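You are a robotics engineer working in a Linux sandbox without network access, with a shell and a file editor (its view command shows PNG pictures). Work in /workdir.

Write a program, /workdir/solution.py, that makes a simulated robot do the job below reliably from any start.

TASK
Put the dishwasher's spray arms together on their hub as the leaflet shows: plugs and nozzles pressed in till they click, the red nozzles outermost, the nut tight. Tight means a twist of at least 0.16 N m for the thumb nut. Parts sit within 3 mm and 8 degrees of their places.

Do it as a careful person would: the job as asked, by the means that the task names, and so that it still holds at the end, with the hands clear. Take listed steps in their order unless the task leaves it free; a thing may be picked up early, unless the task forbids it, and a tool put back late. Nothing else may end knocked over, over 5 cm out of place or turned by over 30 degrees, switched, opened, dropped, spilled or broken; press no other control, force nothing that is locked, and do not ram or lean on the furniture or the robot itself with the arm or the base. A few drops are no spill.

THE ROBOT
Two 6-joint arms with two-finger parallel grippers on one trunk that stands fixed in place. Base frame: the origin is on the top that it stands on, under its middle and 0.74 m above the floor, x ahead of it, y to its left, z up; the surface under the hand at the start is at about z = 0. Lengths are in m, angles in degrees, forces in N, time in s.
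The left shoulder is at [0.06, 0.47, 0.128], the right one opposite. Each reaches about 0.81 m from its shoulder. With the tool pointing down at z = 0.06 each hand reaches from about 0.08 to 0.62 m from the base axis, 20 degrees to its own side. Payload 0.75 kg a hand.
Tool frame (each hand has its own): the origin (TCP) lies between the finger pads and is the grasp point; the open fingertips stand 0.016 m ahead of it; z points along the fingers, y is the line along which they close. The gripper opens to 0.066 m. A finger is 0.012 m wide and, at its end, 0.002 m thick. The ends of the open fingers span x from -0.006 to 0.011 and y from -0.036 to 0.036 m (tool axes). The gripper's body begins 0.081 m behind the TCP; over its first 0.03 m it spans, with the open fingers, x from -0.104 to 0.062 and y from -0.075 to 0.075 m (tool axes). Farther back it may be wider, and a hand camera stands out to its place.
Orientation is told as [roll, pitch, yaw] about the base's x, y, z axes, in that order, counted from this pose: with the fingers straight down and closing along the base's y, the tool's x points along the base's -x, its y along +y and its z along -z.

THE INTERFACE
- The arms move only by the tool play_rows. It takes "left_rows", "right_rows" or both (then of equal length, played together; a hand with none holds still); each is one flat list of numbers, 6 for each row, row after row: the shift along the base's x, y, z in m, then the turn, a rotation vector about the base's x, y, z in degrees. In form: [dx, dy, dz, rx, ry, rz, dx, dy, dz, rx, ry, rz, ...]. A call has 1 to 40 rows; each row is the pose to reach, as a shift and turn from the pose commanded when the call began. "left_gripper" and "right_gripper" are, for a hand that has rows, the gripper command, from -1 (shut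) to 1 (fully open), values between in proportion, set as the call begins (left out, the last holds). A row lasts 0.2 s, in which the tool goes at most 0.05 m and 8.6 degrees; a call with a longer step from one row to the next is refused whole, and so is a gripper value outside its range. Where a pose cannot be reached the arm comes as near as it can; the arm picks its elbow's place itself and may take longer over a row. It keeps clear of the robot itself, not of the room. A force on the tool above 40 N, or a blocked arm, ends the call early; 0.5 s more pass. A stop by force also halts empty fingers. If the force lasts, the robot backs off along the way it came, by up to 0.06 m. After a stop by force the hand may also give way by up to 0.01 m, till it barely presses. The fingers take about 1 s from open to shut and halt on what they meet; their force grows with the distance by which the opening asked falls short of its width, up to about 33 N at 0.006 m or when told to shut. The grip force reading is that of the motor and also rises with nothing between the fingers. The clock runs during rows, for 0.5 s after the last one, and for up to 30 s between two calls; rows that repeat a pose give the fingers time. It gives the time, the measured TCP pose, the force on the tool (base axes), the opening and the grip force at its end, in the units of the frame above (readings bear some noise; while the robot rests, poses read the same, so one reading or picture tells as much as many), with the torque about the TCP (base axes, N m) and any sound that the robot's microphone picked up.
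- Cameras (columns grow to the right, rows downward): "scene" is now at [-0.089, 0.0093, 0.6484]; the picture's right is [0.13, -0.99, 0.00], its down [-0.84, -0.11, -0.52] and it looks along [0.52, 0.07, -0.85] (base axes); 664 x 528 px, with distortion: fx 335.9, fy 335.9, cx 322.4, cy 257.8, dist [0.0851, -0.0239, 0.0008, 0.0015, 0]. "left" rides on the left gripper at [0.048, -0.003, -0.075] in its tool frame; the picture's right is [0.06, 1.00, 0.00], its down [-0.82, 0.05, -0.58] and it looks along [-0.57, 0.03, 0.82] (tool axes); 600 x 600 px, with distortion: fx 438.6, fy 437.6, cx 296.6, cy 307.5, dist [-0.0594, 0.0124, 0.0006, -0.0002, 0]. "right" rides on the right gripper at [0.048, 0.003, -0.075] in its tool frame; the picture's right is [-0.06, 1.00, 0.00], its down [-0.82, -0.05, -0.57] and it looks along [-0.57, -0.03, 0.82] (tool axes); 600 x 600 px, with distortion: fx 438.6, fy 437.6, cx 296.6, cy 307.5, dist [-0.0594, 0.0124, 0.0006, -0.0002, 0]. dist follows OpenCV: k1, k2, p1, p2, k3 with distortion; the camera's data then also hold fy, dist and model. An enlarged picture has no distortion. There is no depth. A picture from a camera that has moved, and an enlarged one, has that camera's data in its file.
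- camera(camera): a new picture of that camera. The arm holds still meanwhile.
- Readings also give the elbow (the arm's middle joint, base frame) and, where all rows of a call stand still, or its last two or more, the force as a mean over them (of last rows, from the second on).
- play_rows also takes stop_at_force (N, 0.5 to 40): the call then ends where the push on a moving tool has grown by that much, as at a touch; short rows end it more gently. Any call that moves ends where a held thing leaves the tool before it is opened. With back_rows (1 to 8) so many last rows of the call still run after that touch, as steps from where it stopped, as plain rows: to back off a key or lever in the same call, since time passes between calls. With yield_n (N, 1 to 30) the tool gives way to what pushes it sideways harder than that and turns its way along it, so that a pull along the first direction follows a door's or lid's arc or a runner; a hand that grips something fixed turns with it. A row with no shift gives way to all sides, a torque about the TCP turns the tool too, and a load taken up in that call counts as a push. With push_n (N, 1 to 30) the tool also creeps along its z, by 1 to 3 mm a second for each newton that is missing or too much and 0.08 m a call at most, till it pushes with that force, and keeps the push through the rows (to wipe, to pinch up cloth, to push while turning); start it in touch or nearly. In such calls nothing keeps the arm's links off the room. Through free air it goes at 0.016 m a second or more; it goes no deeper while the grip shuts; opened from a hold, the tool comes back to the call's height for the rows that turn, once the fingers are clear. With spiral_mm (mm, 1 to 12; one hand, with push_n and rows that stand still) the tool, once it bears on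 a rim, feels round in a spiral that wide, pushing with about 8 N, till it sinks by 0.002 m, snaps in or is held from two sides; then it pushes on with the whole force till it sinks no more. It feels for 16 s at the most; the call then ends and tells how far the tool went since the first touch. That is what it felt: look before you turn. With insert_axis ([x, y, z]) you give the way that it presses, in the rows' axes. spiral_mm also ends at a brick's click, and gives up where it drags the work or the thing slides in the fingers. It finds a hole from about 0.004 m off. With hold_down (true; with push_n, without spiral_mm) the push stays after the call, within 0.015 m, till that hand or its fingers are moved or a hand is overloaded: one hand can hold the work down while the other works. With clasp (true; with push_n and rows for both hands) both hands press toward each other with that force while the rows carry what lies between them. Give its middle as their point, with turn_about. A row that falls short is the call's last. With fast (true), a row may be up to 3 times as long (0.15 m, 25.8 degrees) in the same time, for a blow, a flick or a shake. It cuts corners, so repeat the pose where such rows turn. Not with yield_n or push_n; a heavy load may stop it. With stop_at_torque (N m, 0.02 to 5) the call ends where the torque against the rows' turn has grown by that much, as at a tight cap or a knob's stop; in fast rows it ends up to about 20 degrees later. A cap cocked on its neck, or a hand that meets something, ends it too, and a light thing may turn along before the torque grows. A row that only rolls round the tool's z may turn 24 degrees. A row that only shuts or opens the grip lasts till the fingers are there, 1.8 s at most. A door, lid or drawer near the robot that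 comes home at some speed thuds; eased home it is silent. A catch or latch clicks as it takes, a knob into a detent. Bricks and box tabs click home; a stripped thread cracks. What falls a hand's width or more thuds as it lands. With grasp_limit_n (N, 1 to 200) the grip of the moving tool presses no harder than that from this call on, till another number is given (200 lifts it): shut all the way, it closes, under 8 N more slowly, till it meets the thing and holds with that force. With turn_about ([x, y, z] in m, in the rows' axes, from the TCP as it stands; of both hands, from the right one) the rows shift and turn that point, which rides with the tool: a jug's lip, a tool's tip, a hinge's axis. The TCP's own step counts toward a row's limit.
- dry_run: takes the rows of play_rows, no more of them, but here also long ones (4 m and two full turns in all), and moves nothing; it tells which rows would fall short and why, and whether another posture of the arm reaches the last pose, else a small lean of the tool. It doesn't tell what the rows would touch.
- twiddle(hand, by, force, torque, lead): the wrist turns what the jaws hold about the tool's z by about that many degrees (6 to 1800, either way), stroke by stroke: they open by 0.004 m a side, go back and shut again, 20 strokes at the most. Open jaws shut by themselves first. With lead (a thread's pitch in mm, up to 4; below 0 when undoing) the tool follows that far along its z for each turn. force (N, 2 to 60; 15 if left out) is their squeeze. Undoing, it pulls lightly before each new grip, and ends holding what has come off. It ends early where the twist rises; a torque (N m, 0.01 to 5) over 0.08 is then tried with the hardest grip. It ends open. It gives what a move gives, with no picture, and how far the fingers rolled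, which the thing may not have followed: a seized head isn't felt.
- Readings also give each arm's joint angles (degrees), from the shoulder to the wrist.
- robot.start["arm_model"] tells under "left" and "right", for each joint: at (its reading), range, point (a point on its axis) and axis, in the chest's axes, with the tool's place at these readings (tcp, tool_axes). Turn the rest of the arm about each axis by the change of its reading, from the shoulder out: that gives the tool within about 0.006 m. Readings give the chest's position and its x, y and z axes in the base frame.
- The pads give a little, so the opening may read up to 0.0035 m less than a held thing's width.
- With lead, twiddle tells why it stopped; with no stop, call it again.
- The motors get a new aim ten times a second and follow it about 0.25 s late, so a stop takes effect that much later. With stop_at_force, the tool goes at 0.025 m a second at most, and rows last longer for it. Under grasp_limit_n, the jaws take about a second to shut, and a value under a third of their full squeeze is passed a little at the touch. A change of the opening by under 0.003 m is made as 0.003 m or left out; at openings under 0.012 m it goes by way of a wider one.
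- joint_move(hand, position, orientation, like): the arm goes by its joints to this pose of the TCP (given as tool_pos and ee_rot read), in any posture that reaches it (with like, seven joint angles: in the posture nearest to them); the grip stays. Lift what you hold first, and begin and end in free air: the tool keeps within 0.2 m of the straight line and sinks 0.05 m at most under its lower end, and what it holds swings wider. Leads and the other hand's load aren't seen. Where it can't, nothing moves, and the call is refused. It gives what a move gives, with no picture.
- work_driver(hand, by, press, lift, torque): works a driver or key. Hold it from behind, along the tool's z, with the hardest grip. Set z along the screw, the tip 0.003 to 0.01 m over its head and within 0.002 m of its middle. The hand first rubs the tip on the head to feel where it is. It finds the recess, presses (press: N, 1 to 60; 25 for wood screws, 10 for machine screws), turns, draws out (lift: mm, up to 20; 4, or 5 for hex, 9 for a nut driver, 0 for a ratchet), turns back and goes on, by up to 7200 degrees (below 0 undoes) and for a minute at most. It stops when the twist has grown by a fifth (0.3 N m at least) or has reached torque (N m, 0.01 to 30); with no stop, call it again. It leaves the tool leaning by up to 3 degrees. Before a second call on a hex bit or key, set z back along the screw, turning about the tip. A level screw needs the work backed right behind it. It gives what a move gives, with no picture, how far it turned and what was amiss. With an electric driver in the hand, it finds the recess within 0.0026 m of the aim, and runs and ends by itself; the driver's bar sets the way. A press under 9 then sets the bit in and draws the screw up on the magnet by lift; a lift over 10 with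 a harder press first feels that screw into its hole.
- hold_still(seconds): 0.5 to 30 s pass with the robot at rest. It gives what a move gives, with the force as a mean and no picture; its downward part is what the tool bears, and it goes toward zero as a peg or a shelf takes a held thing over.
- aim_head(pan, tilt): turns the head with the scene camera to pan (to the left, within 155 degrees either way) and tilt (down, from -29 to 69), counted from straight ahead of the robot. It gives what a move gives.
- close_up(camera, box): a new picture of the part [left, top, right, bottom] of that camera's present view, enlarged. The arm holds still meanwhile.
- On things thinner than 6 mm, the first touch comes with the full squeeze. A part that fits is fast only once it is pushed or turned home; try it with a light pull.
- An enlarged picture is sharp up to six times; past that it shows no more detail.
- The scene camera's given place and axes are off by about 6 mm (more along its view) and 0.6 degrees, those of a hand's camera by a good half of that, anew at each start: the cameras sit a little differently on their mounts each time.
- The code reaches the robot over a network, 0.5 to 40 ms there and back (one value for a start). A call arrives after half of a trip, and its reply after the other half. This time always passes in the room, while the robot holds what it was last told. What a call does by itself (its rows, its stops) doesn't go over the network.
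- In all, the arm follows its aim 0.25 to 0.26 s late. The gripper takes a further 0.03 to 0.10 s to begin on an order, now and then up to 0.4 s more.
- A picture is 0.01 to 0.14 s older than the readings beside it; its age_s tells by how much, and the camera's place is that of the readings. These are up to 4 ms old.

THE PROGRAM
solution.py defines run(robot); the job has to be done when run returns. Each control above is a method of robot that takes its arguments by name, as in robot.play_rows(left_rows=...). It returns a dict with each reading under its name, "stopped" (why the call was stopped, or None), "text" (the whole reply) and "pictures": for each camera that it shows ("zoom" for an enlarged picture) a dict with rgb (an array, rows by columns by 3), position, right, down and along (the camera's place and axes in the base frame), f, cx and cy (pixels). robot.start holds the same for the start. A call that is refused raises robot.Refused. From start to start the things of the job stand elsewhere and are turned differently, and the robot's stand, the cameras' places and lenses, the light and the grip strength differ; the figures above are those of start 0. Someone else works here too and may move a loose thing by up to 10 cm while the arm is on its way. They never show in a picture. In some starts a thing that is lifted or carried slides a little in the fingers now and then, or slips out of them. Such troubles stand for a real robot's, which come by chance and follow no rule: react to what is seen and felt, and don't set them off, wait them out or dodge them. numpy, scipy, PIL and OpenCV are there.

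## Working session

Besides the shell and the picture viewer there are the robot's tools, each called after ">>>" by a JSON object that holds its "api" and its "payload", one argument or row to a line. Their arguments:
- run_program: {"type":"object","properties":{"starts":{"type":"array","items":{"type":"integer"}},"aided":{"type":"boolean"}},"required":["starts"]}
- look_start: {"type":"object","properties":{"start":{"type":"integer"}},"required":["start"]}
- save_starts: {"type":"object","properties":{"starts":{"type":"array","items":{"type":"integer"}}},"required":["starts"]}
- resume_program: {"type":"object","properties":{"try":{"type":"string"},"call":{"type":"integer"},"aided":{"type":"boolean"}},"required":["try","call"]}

Start 0 reads:
t: 0.0
left_tool_pos: [0.3263, 0.1332, 0.223]
left_ee_rot: [0.8, 0.5, -0.3]
left_contact_force: [-0.3, -0.3, 0.3]
left_wrist_torque: [0.03, -0.02, -0.01]
left_width: 0.066
left_grip_force: 0.1
left_joint angles: [51.7, 14.6, 0.0, 71.6, -0.1, 94.7, 51.3]
left_elbow: [0.143, 0.365, 0.4031]
right_tool_pos: [0.3195, -0.1494, 0.2237]
right_ee_rot: [-0.7, 0.5, 0.3]
right_contact_force: [0.2, 0.2, 0.9]
right_wrist_torque: [0.0, -0.01, -0.03]
right_width: 0.066
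right_grip_force: 0.0
right_joint angles: [51.0, 11.0, 0.0, 76.6, 0.0, 93.2, 50.7]
right_elbow: [0.1327, -0.38, 0.4108]
chest position: [0.0, -0.0, 0.128]
chest axes: [[1.0, 0.0, 0.0], [0.0, 1.0, 0.0], [0.0, 0.0, 1.0]]
head pan, tilt: [7.5, 58.4]
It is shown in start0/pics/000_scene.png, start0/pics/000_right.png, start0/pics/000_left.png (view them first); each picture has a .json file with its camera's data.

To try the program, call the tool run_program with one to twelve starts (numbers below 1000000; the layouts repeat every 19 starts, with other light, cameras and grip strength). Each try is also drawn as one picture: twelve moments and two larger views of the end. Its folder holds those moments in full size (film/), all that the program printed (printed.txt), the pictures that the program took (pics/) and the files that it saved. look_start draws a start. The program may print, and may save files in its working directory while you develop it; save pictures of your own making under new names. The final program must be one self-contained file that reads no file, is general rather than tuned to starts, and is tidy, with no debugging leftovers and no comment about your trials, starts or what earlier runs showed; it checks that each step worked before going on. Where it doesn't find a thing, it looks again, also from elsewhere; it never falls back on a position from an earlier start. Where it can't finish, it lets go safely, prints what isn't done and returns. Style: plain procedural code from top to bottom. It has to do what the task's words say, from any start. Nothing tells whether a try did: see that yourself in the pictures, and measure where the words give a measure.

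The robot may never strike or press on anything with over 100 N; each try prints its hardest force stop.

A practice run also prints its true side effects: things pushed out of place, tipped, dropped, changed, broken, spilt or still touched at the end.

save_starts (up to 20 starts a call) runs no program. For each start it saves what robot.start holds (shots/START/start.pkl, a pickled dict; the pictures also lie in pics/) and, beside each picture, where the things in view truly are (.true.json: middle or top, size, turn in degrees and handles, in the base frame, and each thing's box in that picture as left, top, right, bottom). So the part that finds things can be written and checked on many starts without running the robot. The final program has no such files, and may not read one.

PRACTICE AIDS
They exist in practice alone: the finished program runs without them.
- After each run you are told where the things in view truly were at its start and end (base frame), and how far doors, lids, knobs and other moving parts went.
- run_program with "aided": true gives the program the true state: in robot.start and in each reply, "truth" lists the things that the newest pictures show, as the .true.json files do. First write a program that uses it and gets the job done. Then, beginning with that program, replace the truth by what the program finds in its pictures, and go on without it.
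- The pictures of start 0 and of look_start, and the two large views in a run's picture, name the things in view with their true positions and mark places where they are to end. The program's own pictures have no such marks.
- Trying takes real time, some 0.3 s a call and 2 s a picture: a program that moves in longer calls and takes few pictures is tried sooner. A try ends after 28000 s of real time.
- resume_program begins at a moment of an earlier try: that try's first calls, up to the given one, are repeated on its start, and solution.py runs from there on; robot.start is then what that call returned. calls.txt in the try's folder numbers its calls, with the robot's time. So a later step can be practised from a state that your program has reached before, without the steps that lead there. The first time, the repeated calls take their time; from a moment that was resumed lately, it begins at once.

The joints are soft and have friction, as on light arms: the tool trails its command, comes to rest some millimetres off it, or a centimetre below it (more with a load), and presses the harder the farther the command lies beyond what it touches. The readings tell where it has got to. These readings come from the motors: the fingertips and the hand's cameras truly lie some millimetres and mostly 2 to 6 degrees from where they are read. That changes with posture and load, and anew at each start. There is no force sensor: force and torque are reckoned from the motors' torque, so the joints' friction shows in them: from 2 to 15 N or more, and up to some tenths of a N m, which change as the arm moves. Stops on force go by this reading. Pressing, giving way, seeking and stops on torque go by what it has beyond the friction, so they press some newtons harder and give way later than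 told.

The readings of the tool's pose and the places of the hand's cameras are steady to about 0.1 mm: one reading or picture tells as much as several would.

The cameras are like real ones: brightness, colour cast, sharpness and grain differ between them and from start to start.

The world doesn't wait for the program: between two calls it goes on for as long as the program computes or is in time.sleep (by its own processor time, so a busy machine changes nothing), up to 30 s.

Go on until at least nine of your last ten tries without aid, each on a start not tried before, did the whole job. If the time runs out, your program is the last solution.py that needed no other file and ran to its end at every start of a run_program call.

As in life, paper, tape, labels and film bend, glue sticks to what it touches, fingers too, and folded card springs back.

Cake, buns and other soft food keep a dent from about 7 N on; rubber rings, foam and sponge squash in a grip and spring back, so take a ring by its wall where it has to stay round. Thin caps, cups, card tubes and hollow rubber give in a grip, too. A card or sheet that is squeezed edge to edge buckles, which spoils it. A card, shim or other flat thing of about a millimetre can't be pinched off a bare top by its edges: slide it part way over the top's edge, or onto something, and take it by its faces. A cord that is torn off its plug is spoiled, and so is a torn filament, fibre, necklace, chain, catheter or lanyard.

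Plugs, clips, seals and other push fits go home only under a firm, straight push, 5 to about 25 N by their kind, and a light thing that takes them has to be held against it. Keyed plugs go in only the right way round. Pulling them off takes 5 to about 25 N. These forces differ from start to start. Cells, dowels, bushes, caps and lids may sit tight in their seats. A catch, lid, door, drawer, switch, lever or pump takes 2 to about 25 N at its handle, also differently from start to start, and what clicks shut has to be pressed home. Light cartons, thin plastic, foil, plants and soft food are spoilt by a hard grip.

```bash
cd /workdir; ls -laR . | head -50; cat start0/pics/*.json; nproc; free -g; python3 -c "import numpy, scipy, cv2, PIL; print(numpy.__version__, scipy.__version__, cv2.__version__, PIL.__version__)"; python3 --version; pip list 2>/dev/null
```

```text
.:
total 16
drwxr-xr-x  4 agent agent 4096 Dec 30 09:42 .
drwxr-xr-x 22 root  root  4096 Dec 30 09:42 ..
drwxr-xr-x  2 agent agent 4096 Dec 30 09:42 pics
drwxr-xr-x  3 agent agent 4096 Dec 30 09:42 start0

./pics:
total 8
drwxr-xr-x 2 agent agent 4096 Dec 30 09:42 .
drwxr-xr-x 4 agent agent 4096 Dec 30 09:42 ..

./start0:
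total 12
drwxr-xr-x 3 agent agent 4096 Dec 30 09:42 .
drwxr-xr-x 4 agent agent 4096 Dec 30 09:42 ..
drwxr-xr-x 2 agent agent 4096 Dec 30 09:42 pics

./start0/pics:
total 1352
drwxr-xr-x 2 agent agent   4096 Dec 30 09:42 .
drwxr-xr-x 3 agent agent   4096 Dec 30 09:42 ..
-rw-r--r-- 1 agent agent    277 Jan  1  1970 000_left.json
-rw-r--r-- 1 agent agent 414312 Jan  1  1970 000_left.png
-rw-r--r-- 1 agent agent    279 Jan  1  1970 000_right.json
-rw-r--r-- 1 agent agent 515367 Jan  1  1970 000_right.png
-rw-r--r-- 1 agent agent    276 Jan  1  1970 000_scene.json
-rw-r--r-- 1 agent agent 428618 Jan  1  1970 000_scene.png
{"position": [0.2799, 0.1292, 0.2978], "right": [-0.0547, 0.9984, 0.0135], "down": [0.8217, 0.0372, 0.5687], "along": [0.5673, 0.0423, -0.8225], "f": 438.6, "cx": 296.6, "cy": 307.5, "fy": 437.6, "dist": [-0.0594, 0.0124, 0.0006, -0.0002, 0], "model": "radial", "age_s": 0.025}{"position": [0.2725, -0.1469, 0.2982], "right": [0.0539, 0.9984, -0.0133], "down": [0.822, -0.0368, 0.5682], "along": [0.5669, -0.0415, -0.8227], "f": 438.6, "cx": 296.6, "cy": 307.5, "fy": 437.6, "dist": [-0.0594, 0.0124, 0.0006, -0.0002, 0], "model": "radial", "age_s": 0.056}{"position": [-0.089, 0.0093, 0.6484], "right": [0.1312, -0.9914, 0.0], "down": [-0.8442, -0.1118, -0.5242], "along": [0.5196, 0.0688, -0.8516], "f": 335.9, "cx": 322.4, "cy": 257.8, "fy": 335.9, "dist": [0.0851, -0.0239, 0.0008, 0.0015, 0], "model": "radial", "age_s": 0.027}2
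               total        used        free      shared  buff/cache   available
Mem:               3           0           3           0           0           3
Swap:              0           0           0
2.3.5 1.16.1 4.12.0 12.3.0
Python 3.13.15
```

View /workdir/start0/pics/000_scene.png

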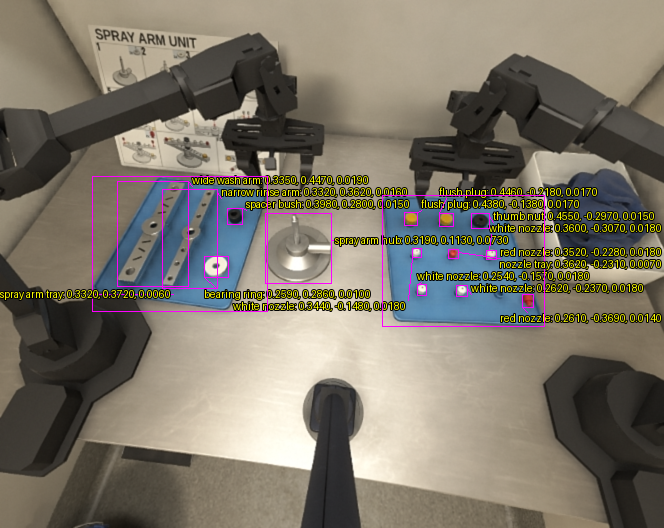

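View /workdir/start0/pics/000_right.png

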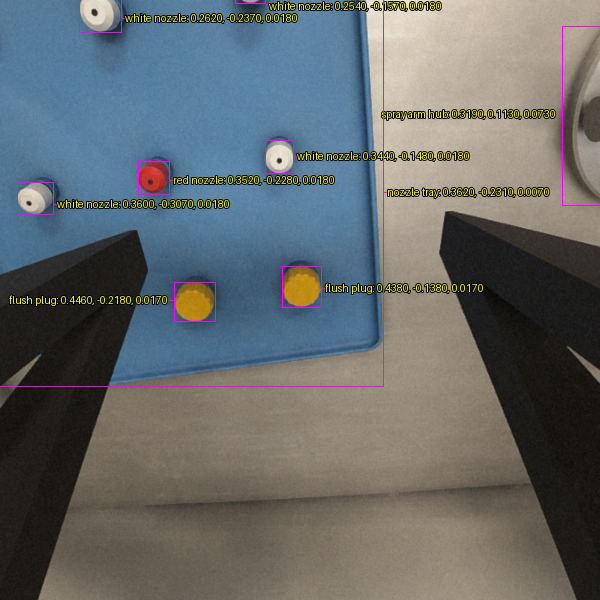

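View /workdir/start0/pics/000_left.png

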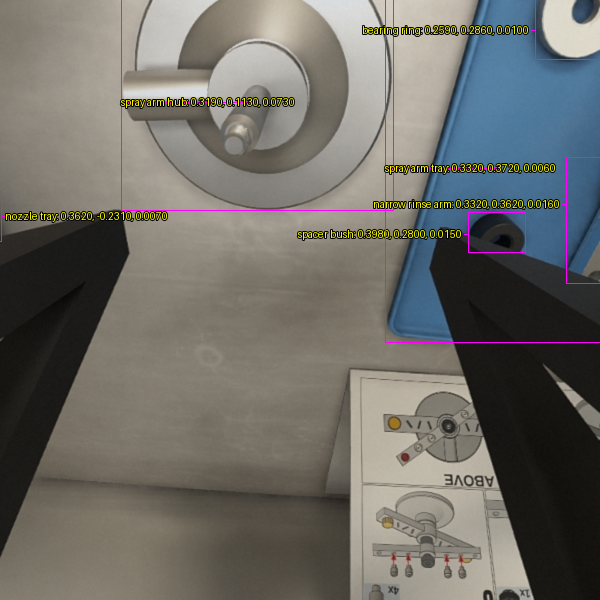

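>>> {"api": "save_starts", "payload": {
  "starts": [0,1,2,3,4,5,6,7,8,9,10,11,12,13,14,15,16,17,18]
}}

```text
shots/0: start.pkl, pics/000_scene.true.json, pics/000_right.true.json, pics/000_left.true.json
shots/1: start.pkl, pics/000_scene.true.json, pics/000_right.true.json, pics/000_left.true.json
shots/2: start.pkl, pics/000_scene.true.json, pics/000_right.true.json, pics/000_left.true.json
shots/3: start.pkl, pics/000_scene.true.json, pics/000_right.true.json, pics/000_left.true.json
shots/4: start.pkl, pics/000_scene.true.json, pics/000_right.true.json, pics/000_left.true.json
shots/5: start.pkl, pics/000_scene.true.json, pics/000_right.true.json, pics/000_left.true.json
shots/6: start.pkl, pics/000_scene.true.json, pics/000_right.true.json, pics/000_left.true.json
shots/7: start.pkl, pics/000_scene.true.json, pics/000_right.true.json, pics/000_left.true.json
shots/8: start.pkl, pics/000_scene.true.json, pics/000_right.true.json, pics/000_left.true.json
shots/9: start.pkl, pics/000_scene.true.json, pics/000_right.true.json, pics/000_left.true.json
shots/10: start.pkl, pics/000_scene.true.json, pics/000_right.true.json, pics/000_left.true.json
shots/11: start.pkl, pics/000_scene.true.json, pics/000_right.true.json, pics/000_left.true.json
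shots/12: start.pkl, pics/000_scene.true.json, pics/000_right.true.json, pics/000_left.true.json
shots/13: start.pkl, pics/000_scene.true.json, pics/000_right.true.json, pics/000_left.true.json
shots/14: start.pkl, pics/000_scene.true.json, pics/000_right.true.json, pics/000_left.true.json
shots/15: start.pkl, pics/000_scene.true.json, pics/000_right.true.json, pics/000_left.true.json
shots/16: start.pkl, pics/000_scene.true.json, pics/000_right.true.json, pics/000_left.true.json
shots/17: start.pkl, pics/000_scene.true.json, pics/000_right.true.json, pics/000_left.true.json
shots/18: start.pkl, pics/000_scene.true.json, pics/000_right.true.json, pics/000_left.true.json
```

```bash
cd /workdir; cat shots/0/pics/000_scene.true.json; echo; python3 -c "
import pickle
s=pickle.load(open('shots/0/start.pkl','rb'))
for k,v in s.items():
    if k=='pictures':
        for c,p in v.items(): print(c,{a:(b if a!='rgb' else b.shape) for a,b in p.items()})
    else: print(k,':',v)
"
python3 -c "
from PIL import Image
for j in range(0,19,6):
    W=Image.new('RGB',(664*3,528*2))
    for i in range(j,min(j+6,19)):
        W.paste(Image.open(f'shots/{i}/pics/000_scene.png'),(664*((i-j)%3),528*((i-j)//3)))
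    W.save(f'/tmp/m{j}.png')
"
```

```text
{"time_s": 0.0, "things": [{"name": "spray arm hub", "centre": [0.319, 0.113, 0.073], "size": [0.15, 0.15, 0.145], "yaw": -174.0, "tilt": 0, "foot_top_z": [0.0, 0.145], "box": [265, 213, 331, 283]}, {"name": "bearing ring", "centre": [0.259, 0.286, 0.01], "size": [0.048, 0.048, 0.009], "yaw": -92.0, "tilt": 0, "foot_top_z": [0.005, 0.014], "box": [204, 256, 228, 277]}, {"name": "wide wash arm", "centre": [0.335, 0.447, 0.019], "size": [0.28, 0.05, 0.028], "yaw": -2.0, "tilt": 0, "foot_top_z": [0.005, 0.033], "box": [117, 181, 188, 286]}, {"name": "spacer bush", "centre": [0.398, 0.28, 0.015], "size": [0.032, 0.032, 0.02], "yaw": 166.0, "tilt": 0, "foot_top_z": [0.005, 0.025], "box": [227, 208, 242, 224]}, {"name": "narrow rinse arm", "centre": [0.332, 0.362, 0.016], "size": [0.27, 0.04, 0.022], "yaw": -2.0, "tilt": 0, "foot_top_z": [0.005, 0.027], "box": [162, 189, 217, 288]}, {"name": "flush plug", "centre": [0.438, -0.138, 0.017], "size": [0.028, 0.028, 0.024], "yaw": -84.0, "tilt": 0, "foot_top_z": [0.005, 0.029], "box": [404, 212, 417, 225]}, {"name": "flush plug", "centre": [0.446, -0.218, 0.017], "size": [0.028, 0.028, 0.024], "yaw": -84.0, "tilt": 0, "foot_top_z": [0.005, 0.029], "box": [439, 213, 453, 226]}, {"name": "white nozzle", "centre": [0.254, -0.157, 0.018], "size": [0.017, 0.017, 0.025], "yaw": -84.0, "tilt": 0, "foot_top_z": [0.005, 0.03], "box": [417, 284, 426, 295]}, {"name": "white nozzle", "centre": [0.262, -0.237, 0.018], "size": [0.017, 0.017, 0.025], "yaw": -84.0, "tilt": 0, "foot_top_z": [0.005, 0.03], "box": [456, 285, 467, 296]}, {"name": "white nozzle", "centre": [0.36, -0.307, 0.018], "size": [0.017, 0.017, 0.025], "yaw": -84.0, "tilt": 0, "foot_top_z": [0.005, 0.03], "box": [486, 250, 496, 259]},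 {"name": "white nozzle", "centre": [0.344, -0.148, 0.018], "size": [0.017, 0.017, 0.025], "yaw": -84.0, "tilt": 0, "foot_top_z": [0.005, 0.03], "box": [412, 248, 421, 257]}, {"name": "red nozzle", "centre": [0.261, -0.369, 0.014], "size": [0.017, 0.017, 0.025], "yaw": -179.0, "tilt": 90, "foot_top_z": [0.005, 0.022], "box": [522, 294, 533, 307]}, {"name": "red nozzle", "centre": [0.352, -0.228, 0.018], "size": [0.017, 0.017, 0.025], "yaw": -84.0, "tilt": 0, "foot_top_z": [0.005, 0.03], "box": [448, 249, 458, 258]}, {"name": "thumb nut", "centre": [0.455, -0.297, 0.015], "size": [0.034, 0.034, 0.019], "yaw": -84.0, "tilt": 0, "foot_top_z": [0.005, 0.024], "box": [471, 213, 489, 228]}, {"name": "nozzle tray", "centre": [0.362, -0.231, 0.007], "size": [0.29, 0.33, 0.013], "yaw": -84.0, "tilt": 0, "foot_top_z": [0.0, 0.013], "box": [382, 195, 544, 326]}, {"name": "spray arm tray", "centre": [0.332, 0.372, 0.006], "size": [0.29, 0.33, 0.012], "yaw": -92.0, "tilt": 0, "foot_top_z": [0.0, 0.012], "box": [92, 176, 267, 311]}]}
stopped : None
text : t: 0.0
left_tool_pos: [0.3263, 0.1332, 0.223]
left_ee_rot: [0.8, 0.5, -0.3]
left_contact_force: [-0.3, -0.3, 0.3]
left_wrist_torque: [0.03, -0.02, -0.01]
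left_width: 0.066
left_grip_force: 0.1
left_joint angles: [51.7, 14.6, 0.0, 71.6, -0.1, 94.7, 51.3]
left_elbow: [0.143, 0.365, 0.4031]
right_tool_pos: [0.3195, -0.1494, 0.2237]
right_ee_rot: [-0.7, 0.5, 0.3]
right_contact_force: [0.2, 0.2, 0.9]
right_wrist_torque: [0.0, -0.01, -0.03]
right_width: 0.066
right_grip_force: 0.0
right_joint angles: [51.0, 11.0, 0.0, 76.6, 0.0, 93.2, 50.7]
right_elbow: [0.1327, -0.38, 0.4108]
chest position: [0.0, -0.0, 0.128]
chest axes: [[1.0, 0.0, 0.0], [0.0, 1.0, 0.0], [0.0, 0.0, 1.0]]
head pan, tilt: [7.5, 58.4]
t : 0.0
left_tool_pos : [0.3263, 0.1332, 0.223]
left_ee_rot : [0.8, 0.5, -0.3]
left_contact_force : [-0.3, -0.3, 0.3]
left_wrist_torque : [0.03, -0.02, -0.01]
left_width : 0.066
left_grip_force : 0.1
left_joint angles : [51.7, 14.6, 0.0, 71.6, -0.1, 94.7, 51.3]
left_elbow : [0.143, 0.365, 0.4031]
right_tool_pos : [0.3195, -0.1494, 0.2237]
right_ee_rot : [-0.7, 0.5, 0.3]
right_contact_force : [0.2, 0.2, 0.9]
right_wrist_torque : [0.0, -0.01, -0.03]
right_width : 0.066
right_grip_force : 0.0
right_joint angles : [51.0, 11.0, 0.0, 76.6, 0.0, 93.2, 50.7]
right_elbow : [0.1327, -0.38, 0.4108]
chest position : [0.0, -0.0, 0.128]
chest axes : [[1.0, 0.0, 0.0], [0.0, 1.0, 0.0], [0.0, 0.0, 1.0]]
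head pan, tilt : [7.5, 58.4]
scene {'position': array([-0.089 ,  0.0093,  0.6484]), 'right': array([ 0.1312, -0.9914,  0.    ]), 'down': array([-0.8442, -0.1118, -0.5242]), 'along': array([ 0.5196,  0.0688, -0.8516]), 'f': 335.9, 'cx': 322.4, 'cy': 257.8, 'fy': 335.9, 'dist': array([ 0.0851, -0.0239,  0.0008,  0.0015,  0.    ]), 'model': 'radial', 'age_s': 0.027, 'rgb': (528, 664, 3)}
right {'position': array([ 0.2725, -0.1469,  0.2982]), 'right': array([ 0.0539,  0.9984, -0.0133]), 'down': array([ 0.822 , -0.0368,  0.5682]), 'along': array([ 0.5669, -0.0415, -0.8227]), 'f': 438.6, 'cx': 296.6, 'cy': 307.5, 'fy': 437.6, 'dist': array([-0.0594,  0.0124,  0.0006, -0.0002,  0.    ]), 'model': 'radial', 'age_s': 0.056, 'rgb': (600, 600, 3)}
left {'position': array([0.2799, 0.1292, 0.2978]), 'right': array([-0.0547,  0.9984,  0.0135]), 'down': array([0.8217, 0.0372, 0.5687]), 'along': array([ 0.5673,  0.0423, -0.8225]), 'f': 438.6, 'cx': 296.6, 'cy': 307.5, 'fy': 437.6, 'dist': array([-0.0594,  0.0124,  0.0006, -0.0002,  0.    ]), 'model': 'radial', 'age_s': 0.025, 'rgb': (600, 600, 3)}
arm_model : {'left': {'at': [51.7, 14.63, 0.0, 71.63, -0.08, 94.73, 51.33], 'range': [[-175.0, 175.0], [-104.0, 70.0], [0.0, 0.0], [2.0, 178.0], [-175.0, 175.0], [-105.0, 126.0], [-175.0, 175.0]], 'point': [[0.06, 0.47, -0.048], [0.06, 0.47, 0.0], [0.06, 0.47, 0.0], [0.1427, 0.3653, 0.2753], [0.2663, 0.2087, 0.2884], [0.3282, 0.1304, 0.2949], [0.3272, 0.1319, 0.1902]], 'axis': [[0.0, 0.0, -1.0], [0.7848, 0.6197, 0.0], [0.0, 0.0, 0.0], [0.7848, 0.6197, 0.0], [-0.6184, 0.7831, -0.0654], [0.7848, 0.6198, 0.0014], [0.0095, -0.0143, 0.9999]], 'slides': [False, False, False, False, False, False, False], 'tcp': [0.3264, 0.1332, 0.0952], 'tool_axes': [[-0.9999, 0.0056, 0.0087], [0.0057, 0.9999, 0.0142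], [-0.0087, 0.0143, -0.9999]]}, 'right': {'at': [51.03, 11.04, 0.0, 76.6, 0.01, 93.24, 50.67], 'range': [[-175.0, 175.0], [-104.0, 70.0], [0.0, 0.0], [2.0, 178.0], [-175.0, 175.0], [-105.0, 126.0], [-175.0, 175.0]], 'point': [[0.06, -0.47, -0.048], [0.06, -0.47, 0.0], [0.06, -0.47, 0.0], [0.1329, -0.3799, 0.2831], [0.2586, -0.2245, 0.2913], [0.3214, -0.1468, 0.2954], [0.3204, -0.1481, 0.1907]], 'axis': [[0.0, 0.0, 1.0], [-0.7775, 0.6289, 0.0], [0.0, 0.0, 0.0], [-0.7775, 0.6289, 0.0], [0.6284, 0.7768, 0.0412], [-0.7775, 0.6289, 0.0003], [-0.0099, -0.0118, -0.9999]], 'slides': [False, False, False, False, False, False, False], 'tcp': [0.3195, -0.1492, 0.0957], 'tool_axes': [[-0.9999, -0.0054, 0.0091], [-0.0055, 0.9999, -0.0118], [-0.0091, -0.0118, -0.9999]]}}
```

View /tmp/m0.png

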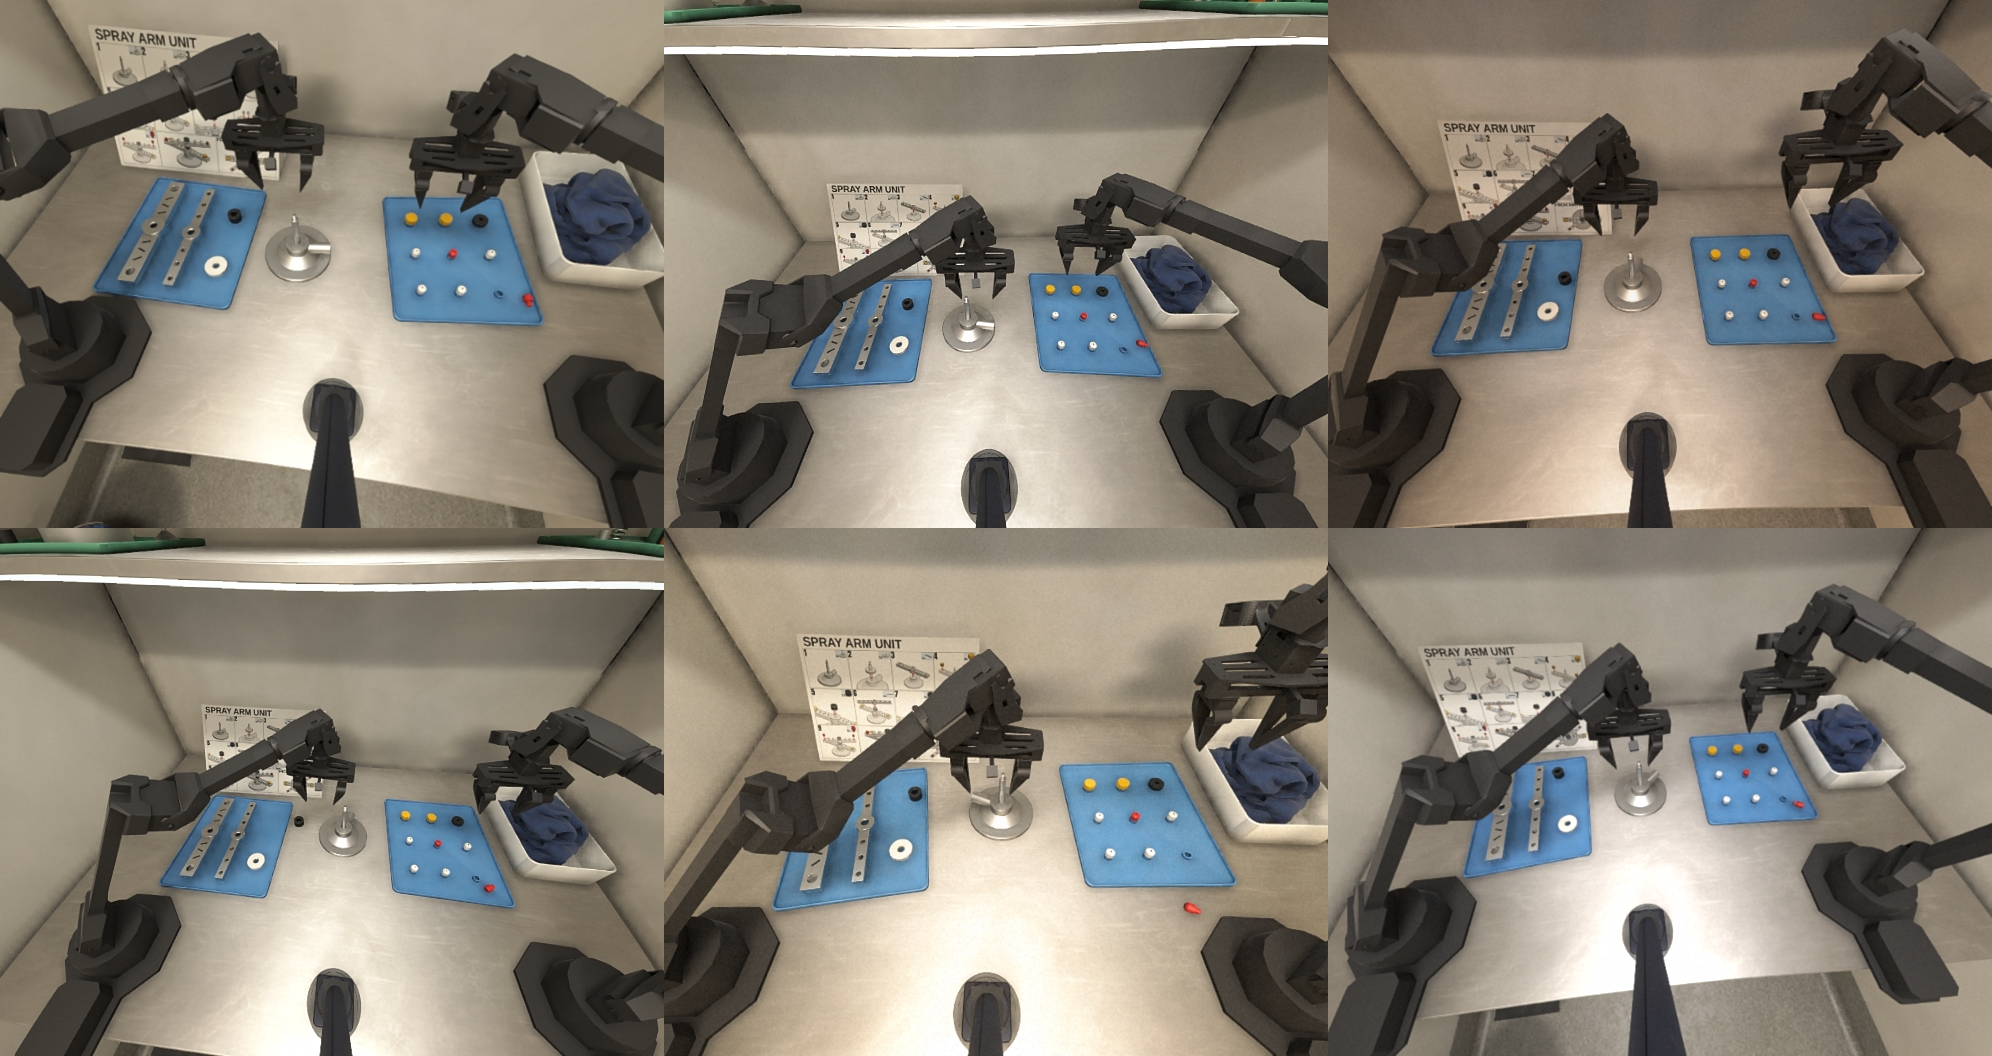

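View /tmp/m6.png

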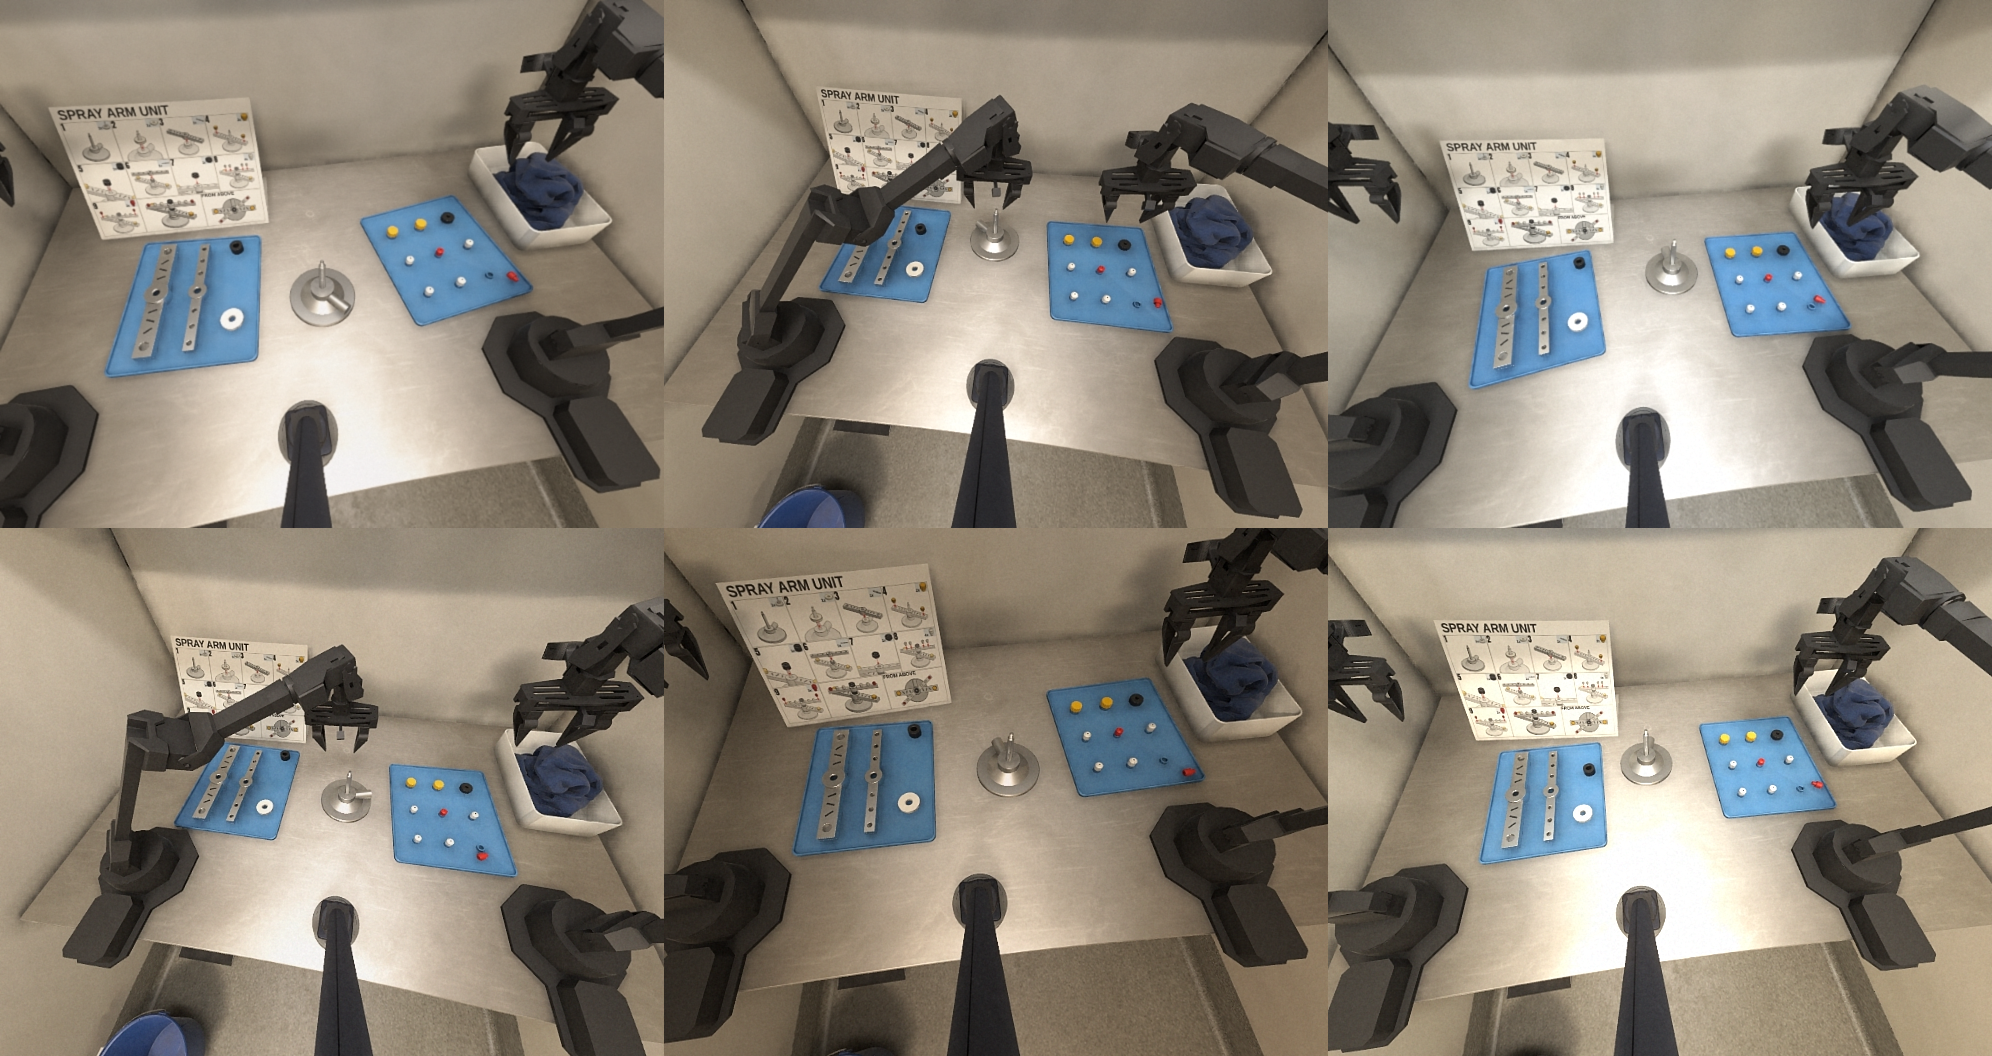

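View /tmp/m12.png

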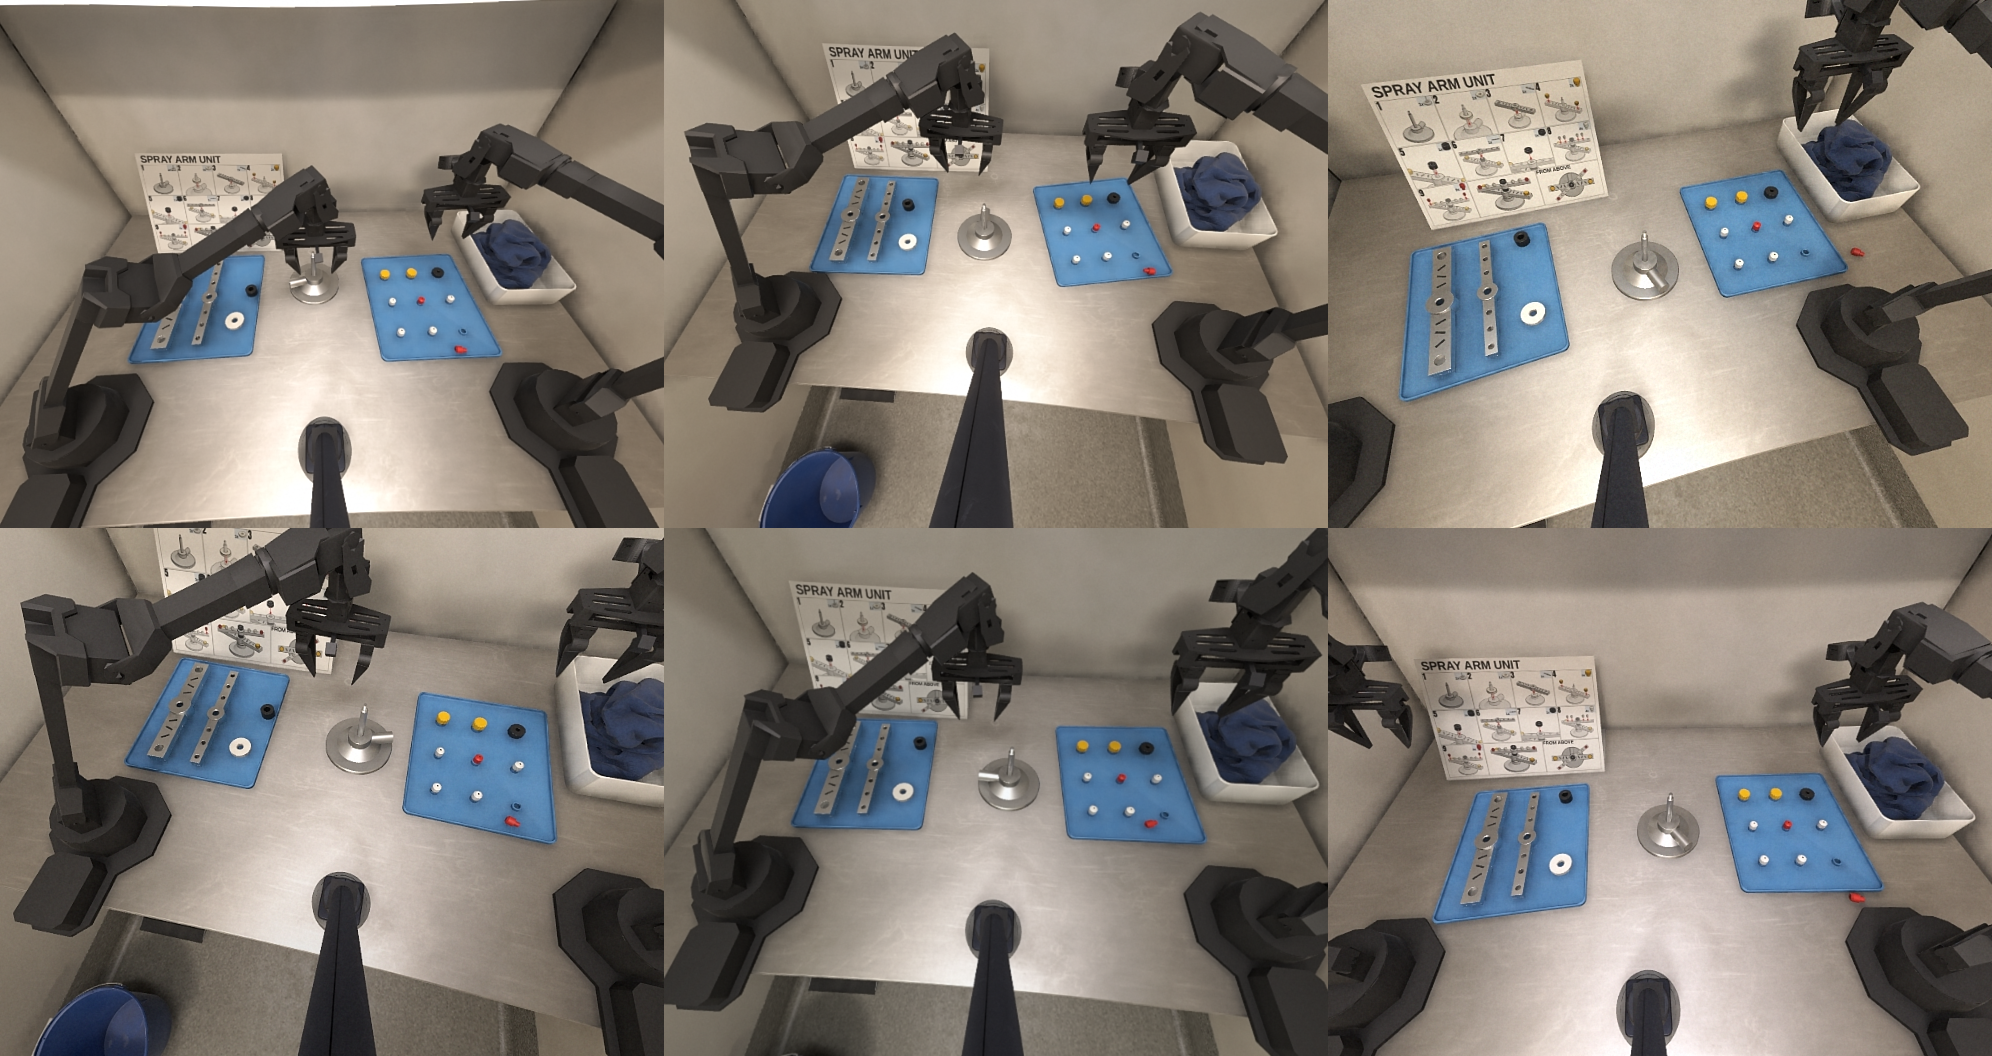

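```bash
cd /workdir; python3 -c "
import json,pickle,glob
for i in range(19):
    T={}
    th=json.load(open(f'shots/{i}/pics/000_scene.true.json'))['things']
    s=pickle.load(open(f'shots/{i}/start.pkl','rb'))
    print(i, 'L',s['left_tool_pos'],s['left_ee_rot'],'R',s['right_tool_pos'],s['right_ee_rot'],s['head pan, tilt'], round(s['pictures']['scene']['f']), round(s['pictures']['left']['f']), s['pictures']['scene']['position'], s['pictures']['scene']['rgb'].shape, s['pictures']['left']['rgb'].shape)
    print('   ', len(th), '; '.join(f\"{t['name'].split()[0][:4]}{t['name'].split()[-1][:3]} {t['centre'][0]*1000:.0f},{t['centre'][1]*1000:.0f} y{t['yaw']:.0f}\"+(f' T{t[\"tilt\"]}' if t['tilt'] else '') for t in th if t['name'] not in('white nozzle','flush plug') or t['tilt']))
"
```

```text
0 L [0.3263, 0.1332, 0.223] [0.8, 0.5, -0.3] R [0.3195, -0.1494, 0.2237] [-0.7, 0.5, 0.3] [7.5, 58.4] 336 439 [-0.089   0.0093  0.6484] (528, 664, 3) (600, 600, 3)
    16 sprahub 319,113 y-174; bearrin 259,286 y-92; widearm 335,447 y-2; spacbus 398,280 y166; narrarm 332,362 y-2; rednoz 261,-369 y-179 T90; rednoz 352,-228 y-84; thumnut 455,-297 y-84; nozztra 362,-231 y-84; spratra 332,372 y-92
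1 L [0.2877, 0.0174, 0.2222] [0.8, 0.4, -0.3] R [0.3497, -0.2276, 0.2236] [-0.7, 0.6, 0.2] [-1.8, 43.8] 259 439 [-0.0735 -0.0028  0.6687] (528, 664, 3) (600, 600, 3)
    16 sprahub 335,46 y170; bearrin 285,231 y-90; widearm 355,394 y0; spacbus 414,234 y28; narrarm 355,309 y0; rednoz 272,-410 y-112 T90; rednoz 353,-282 y-93; thumnut 444,-367 y-93; nozztra 363,-288 y-93; spratra 355,319 y-90
2 L [0.3499, 0.0444, 0.2225] [0.8, 0.5, -0.2] R [0.3064, -0.2848, 0.3289] [-0.5, 0.5, 0.2] [-2.2, 50.7] 302 439 [-0.08   -0.0031  0.6586] (528, 664, 3) (600, 600, 3)
    16 sprahub 351,28 y-102; bearrin 285,231 y-90; widearm 355,394 y0; spacbus 377,204 y93; narrarm 355,309 y0; rednoz 249,-408 y-105 T90; rednoz 343,-280 y-90; thumnut 439,-359 y-90; nozztra 354,-285 y-90; spratra 355,319 y-90
3 L [0.3463, 0.0645, 0.2221] [0.8, 0.6, -0.3] R [0.3319, -0.3191, 0.2504] [-0.5, 0.7, 0.1] [6.3, 43.5] 251 439 [-0.0738  0.0096  0.6691] (528, 664, 3) (600, 600, 3)
    16 sprahub 392,0 y-109; bearrin 275,242 y-91; widearm 349,403 y-1; spacbus 427,146 y84; narrarm 347,318 y-1; rednoz 272,-380 y-61 T90; rednoz 387,-278 y-90; thumnut 481,-358 y-90; nozztra 397,-283 y-90; spratra 347,328 y-91
4 L [0.2885, -0.0037, 0.2218] [1.0, 0.4, -0.3] R [0.2766, -0.3139, 0.3429] [-0.4, 0.5, 0.1] [1.3, 50.3] 331 439 [-0.0796  0.0018  0.6593] (528, 664, 3) (600, 600, 3)
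    16 sprahub 384,-26 y-23; bearrin 281,188 y-82; widearm 326,360 y8; spacbus 429,181 y-13; narrarm 339,276 y8; rednoz 173,-379 y-116 T90; rednoz 369,-326 y-87; thumnut 468,-402 y-87; nozztra 379,-331 y-87; spratra 337,286 y-82
5 L [0.288, 0.0007, 0.2221] [0.9, 0.5, -0.4] R [0.319, -0.2706, 0.2742] [-0.6, 0.6, 0.1] [-4.9, 53.7] 268 439 [-0.0834 -0.0065  0.6546] (528, 664, 3) (600, 600, 3)
    16 sprahub 352,-8 y-134; bearrin 270,189 y-85; widearm 325,357 y5; spacbus 442,231 y-167; narrarm 333,273 y5; rednoz 274,-430 y151 T90; rednoz 387,-322 y-91; thumnut 481,-403 y-91; nozztra 397,-327 y-91; spratra 332,283 y-85
6 L [0.3963, 0.4692, 0.2678] [0.2, 0.8, 0.0] R [0.3553, -0.4668, 0.2736] [-0.1, 0.7, 0.0] [-8.5, 53.6] 316 439 [-0.0839 -0.0115  0.6547] (528, 664, 3) (600, 600, 3)Traceback (most recent call last):
  File "<string>", line 8, in <module>
    print('   ', len(th), '; '.join(f"{t['name'].split()[0][:4]}{t['name'].split()[-1][:3]} {t['centre'][0]*1000:.0f},{t['centre'][1]*1000:.0f} y{t['yaw']:.0f}"+(f' T{t["tilt"]}' if t['tilt'] else '') for t in th if t['name'] not in('white nozzle','flush plug') or t['tilt']))
                          ~~~~~~~~~^^^^^^^^^^^^^^^^^^^^^^^^^^^^^^^^^^^^^^^^^^^^^^^^^^^^^^^^^^^^^^^^^^^^^^^^^^^^^^^^^^^^^^^^^^^^^^^^^^^^^^^^^^^^^^^^^^^^^^^^^^^^^^^^^^^^^^^^^^^^^^^^^^^^^^^^^^^^^^^^^^^^^^^^^^^^^^^^^^^^^^^^^^^^^^^^^^^^^^^^^^^^^^^^^^^^^^^^^^^^^^^^^^^^^^^^^^^^^^^^
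  File "<string>", line 8, in <genexpr>
    print('   ', len(th), '; '.join(f"{t['name'].split()[0][:4]}{t['name'].split()[-1][:3]} {t['centre'][0]*1000:.0f},{t['centre'][1]*1000:.0f} y{t['yaw']:.0f}"+(f' T{t["tilt"]}' if t['tilt'] else '') for t in th if t['name'] not in('white nozzle','flush plug') or t['tilt']))
                                                                                                                                                  ~^^^^^^^
KeyError: 'yaw'
```

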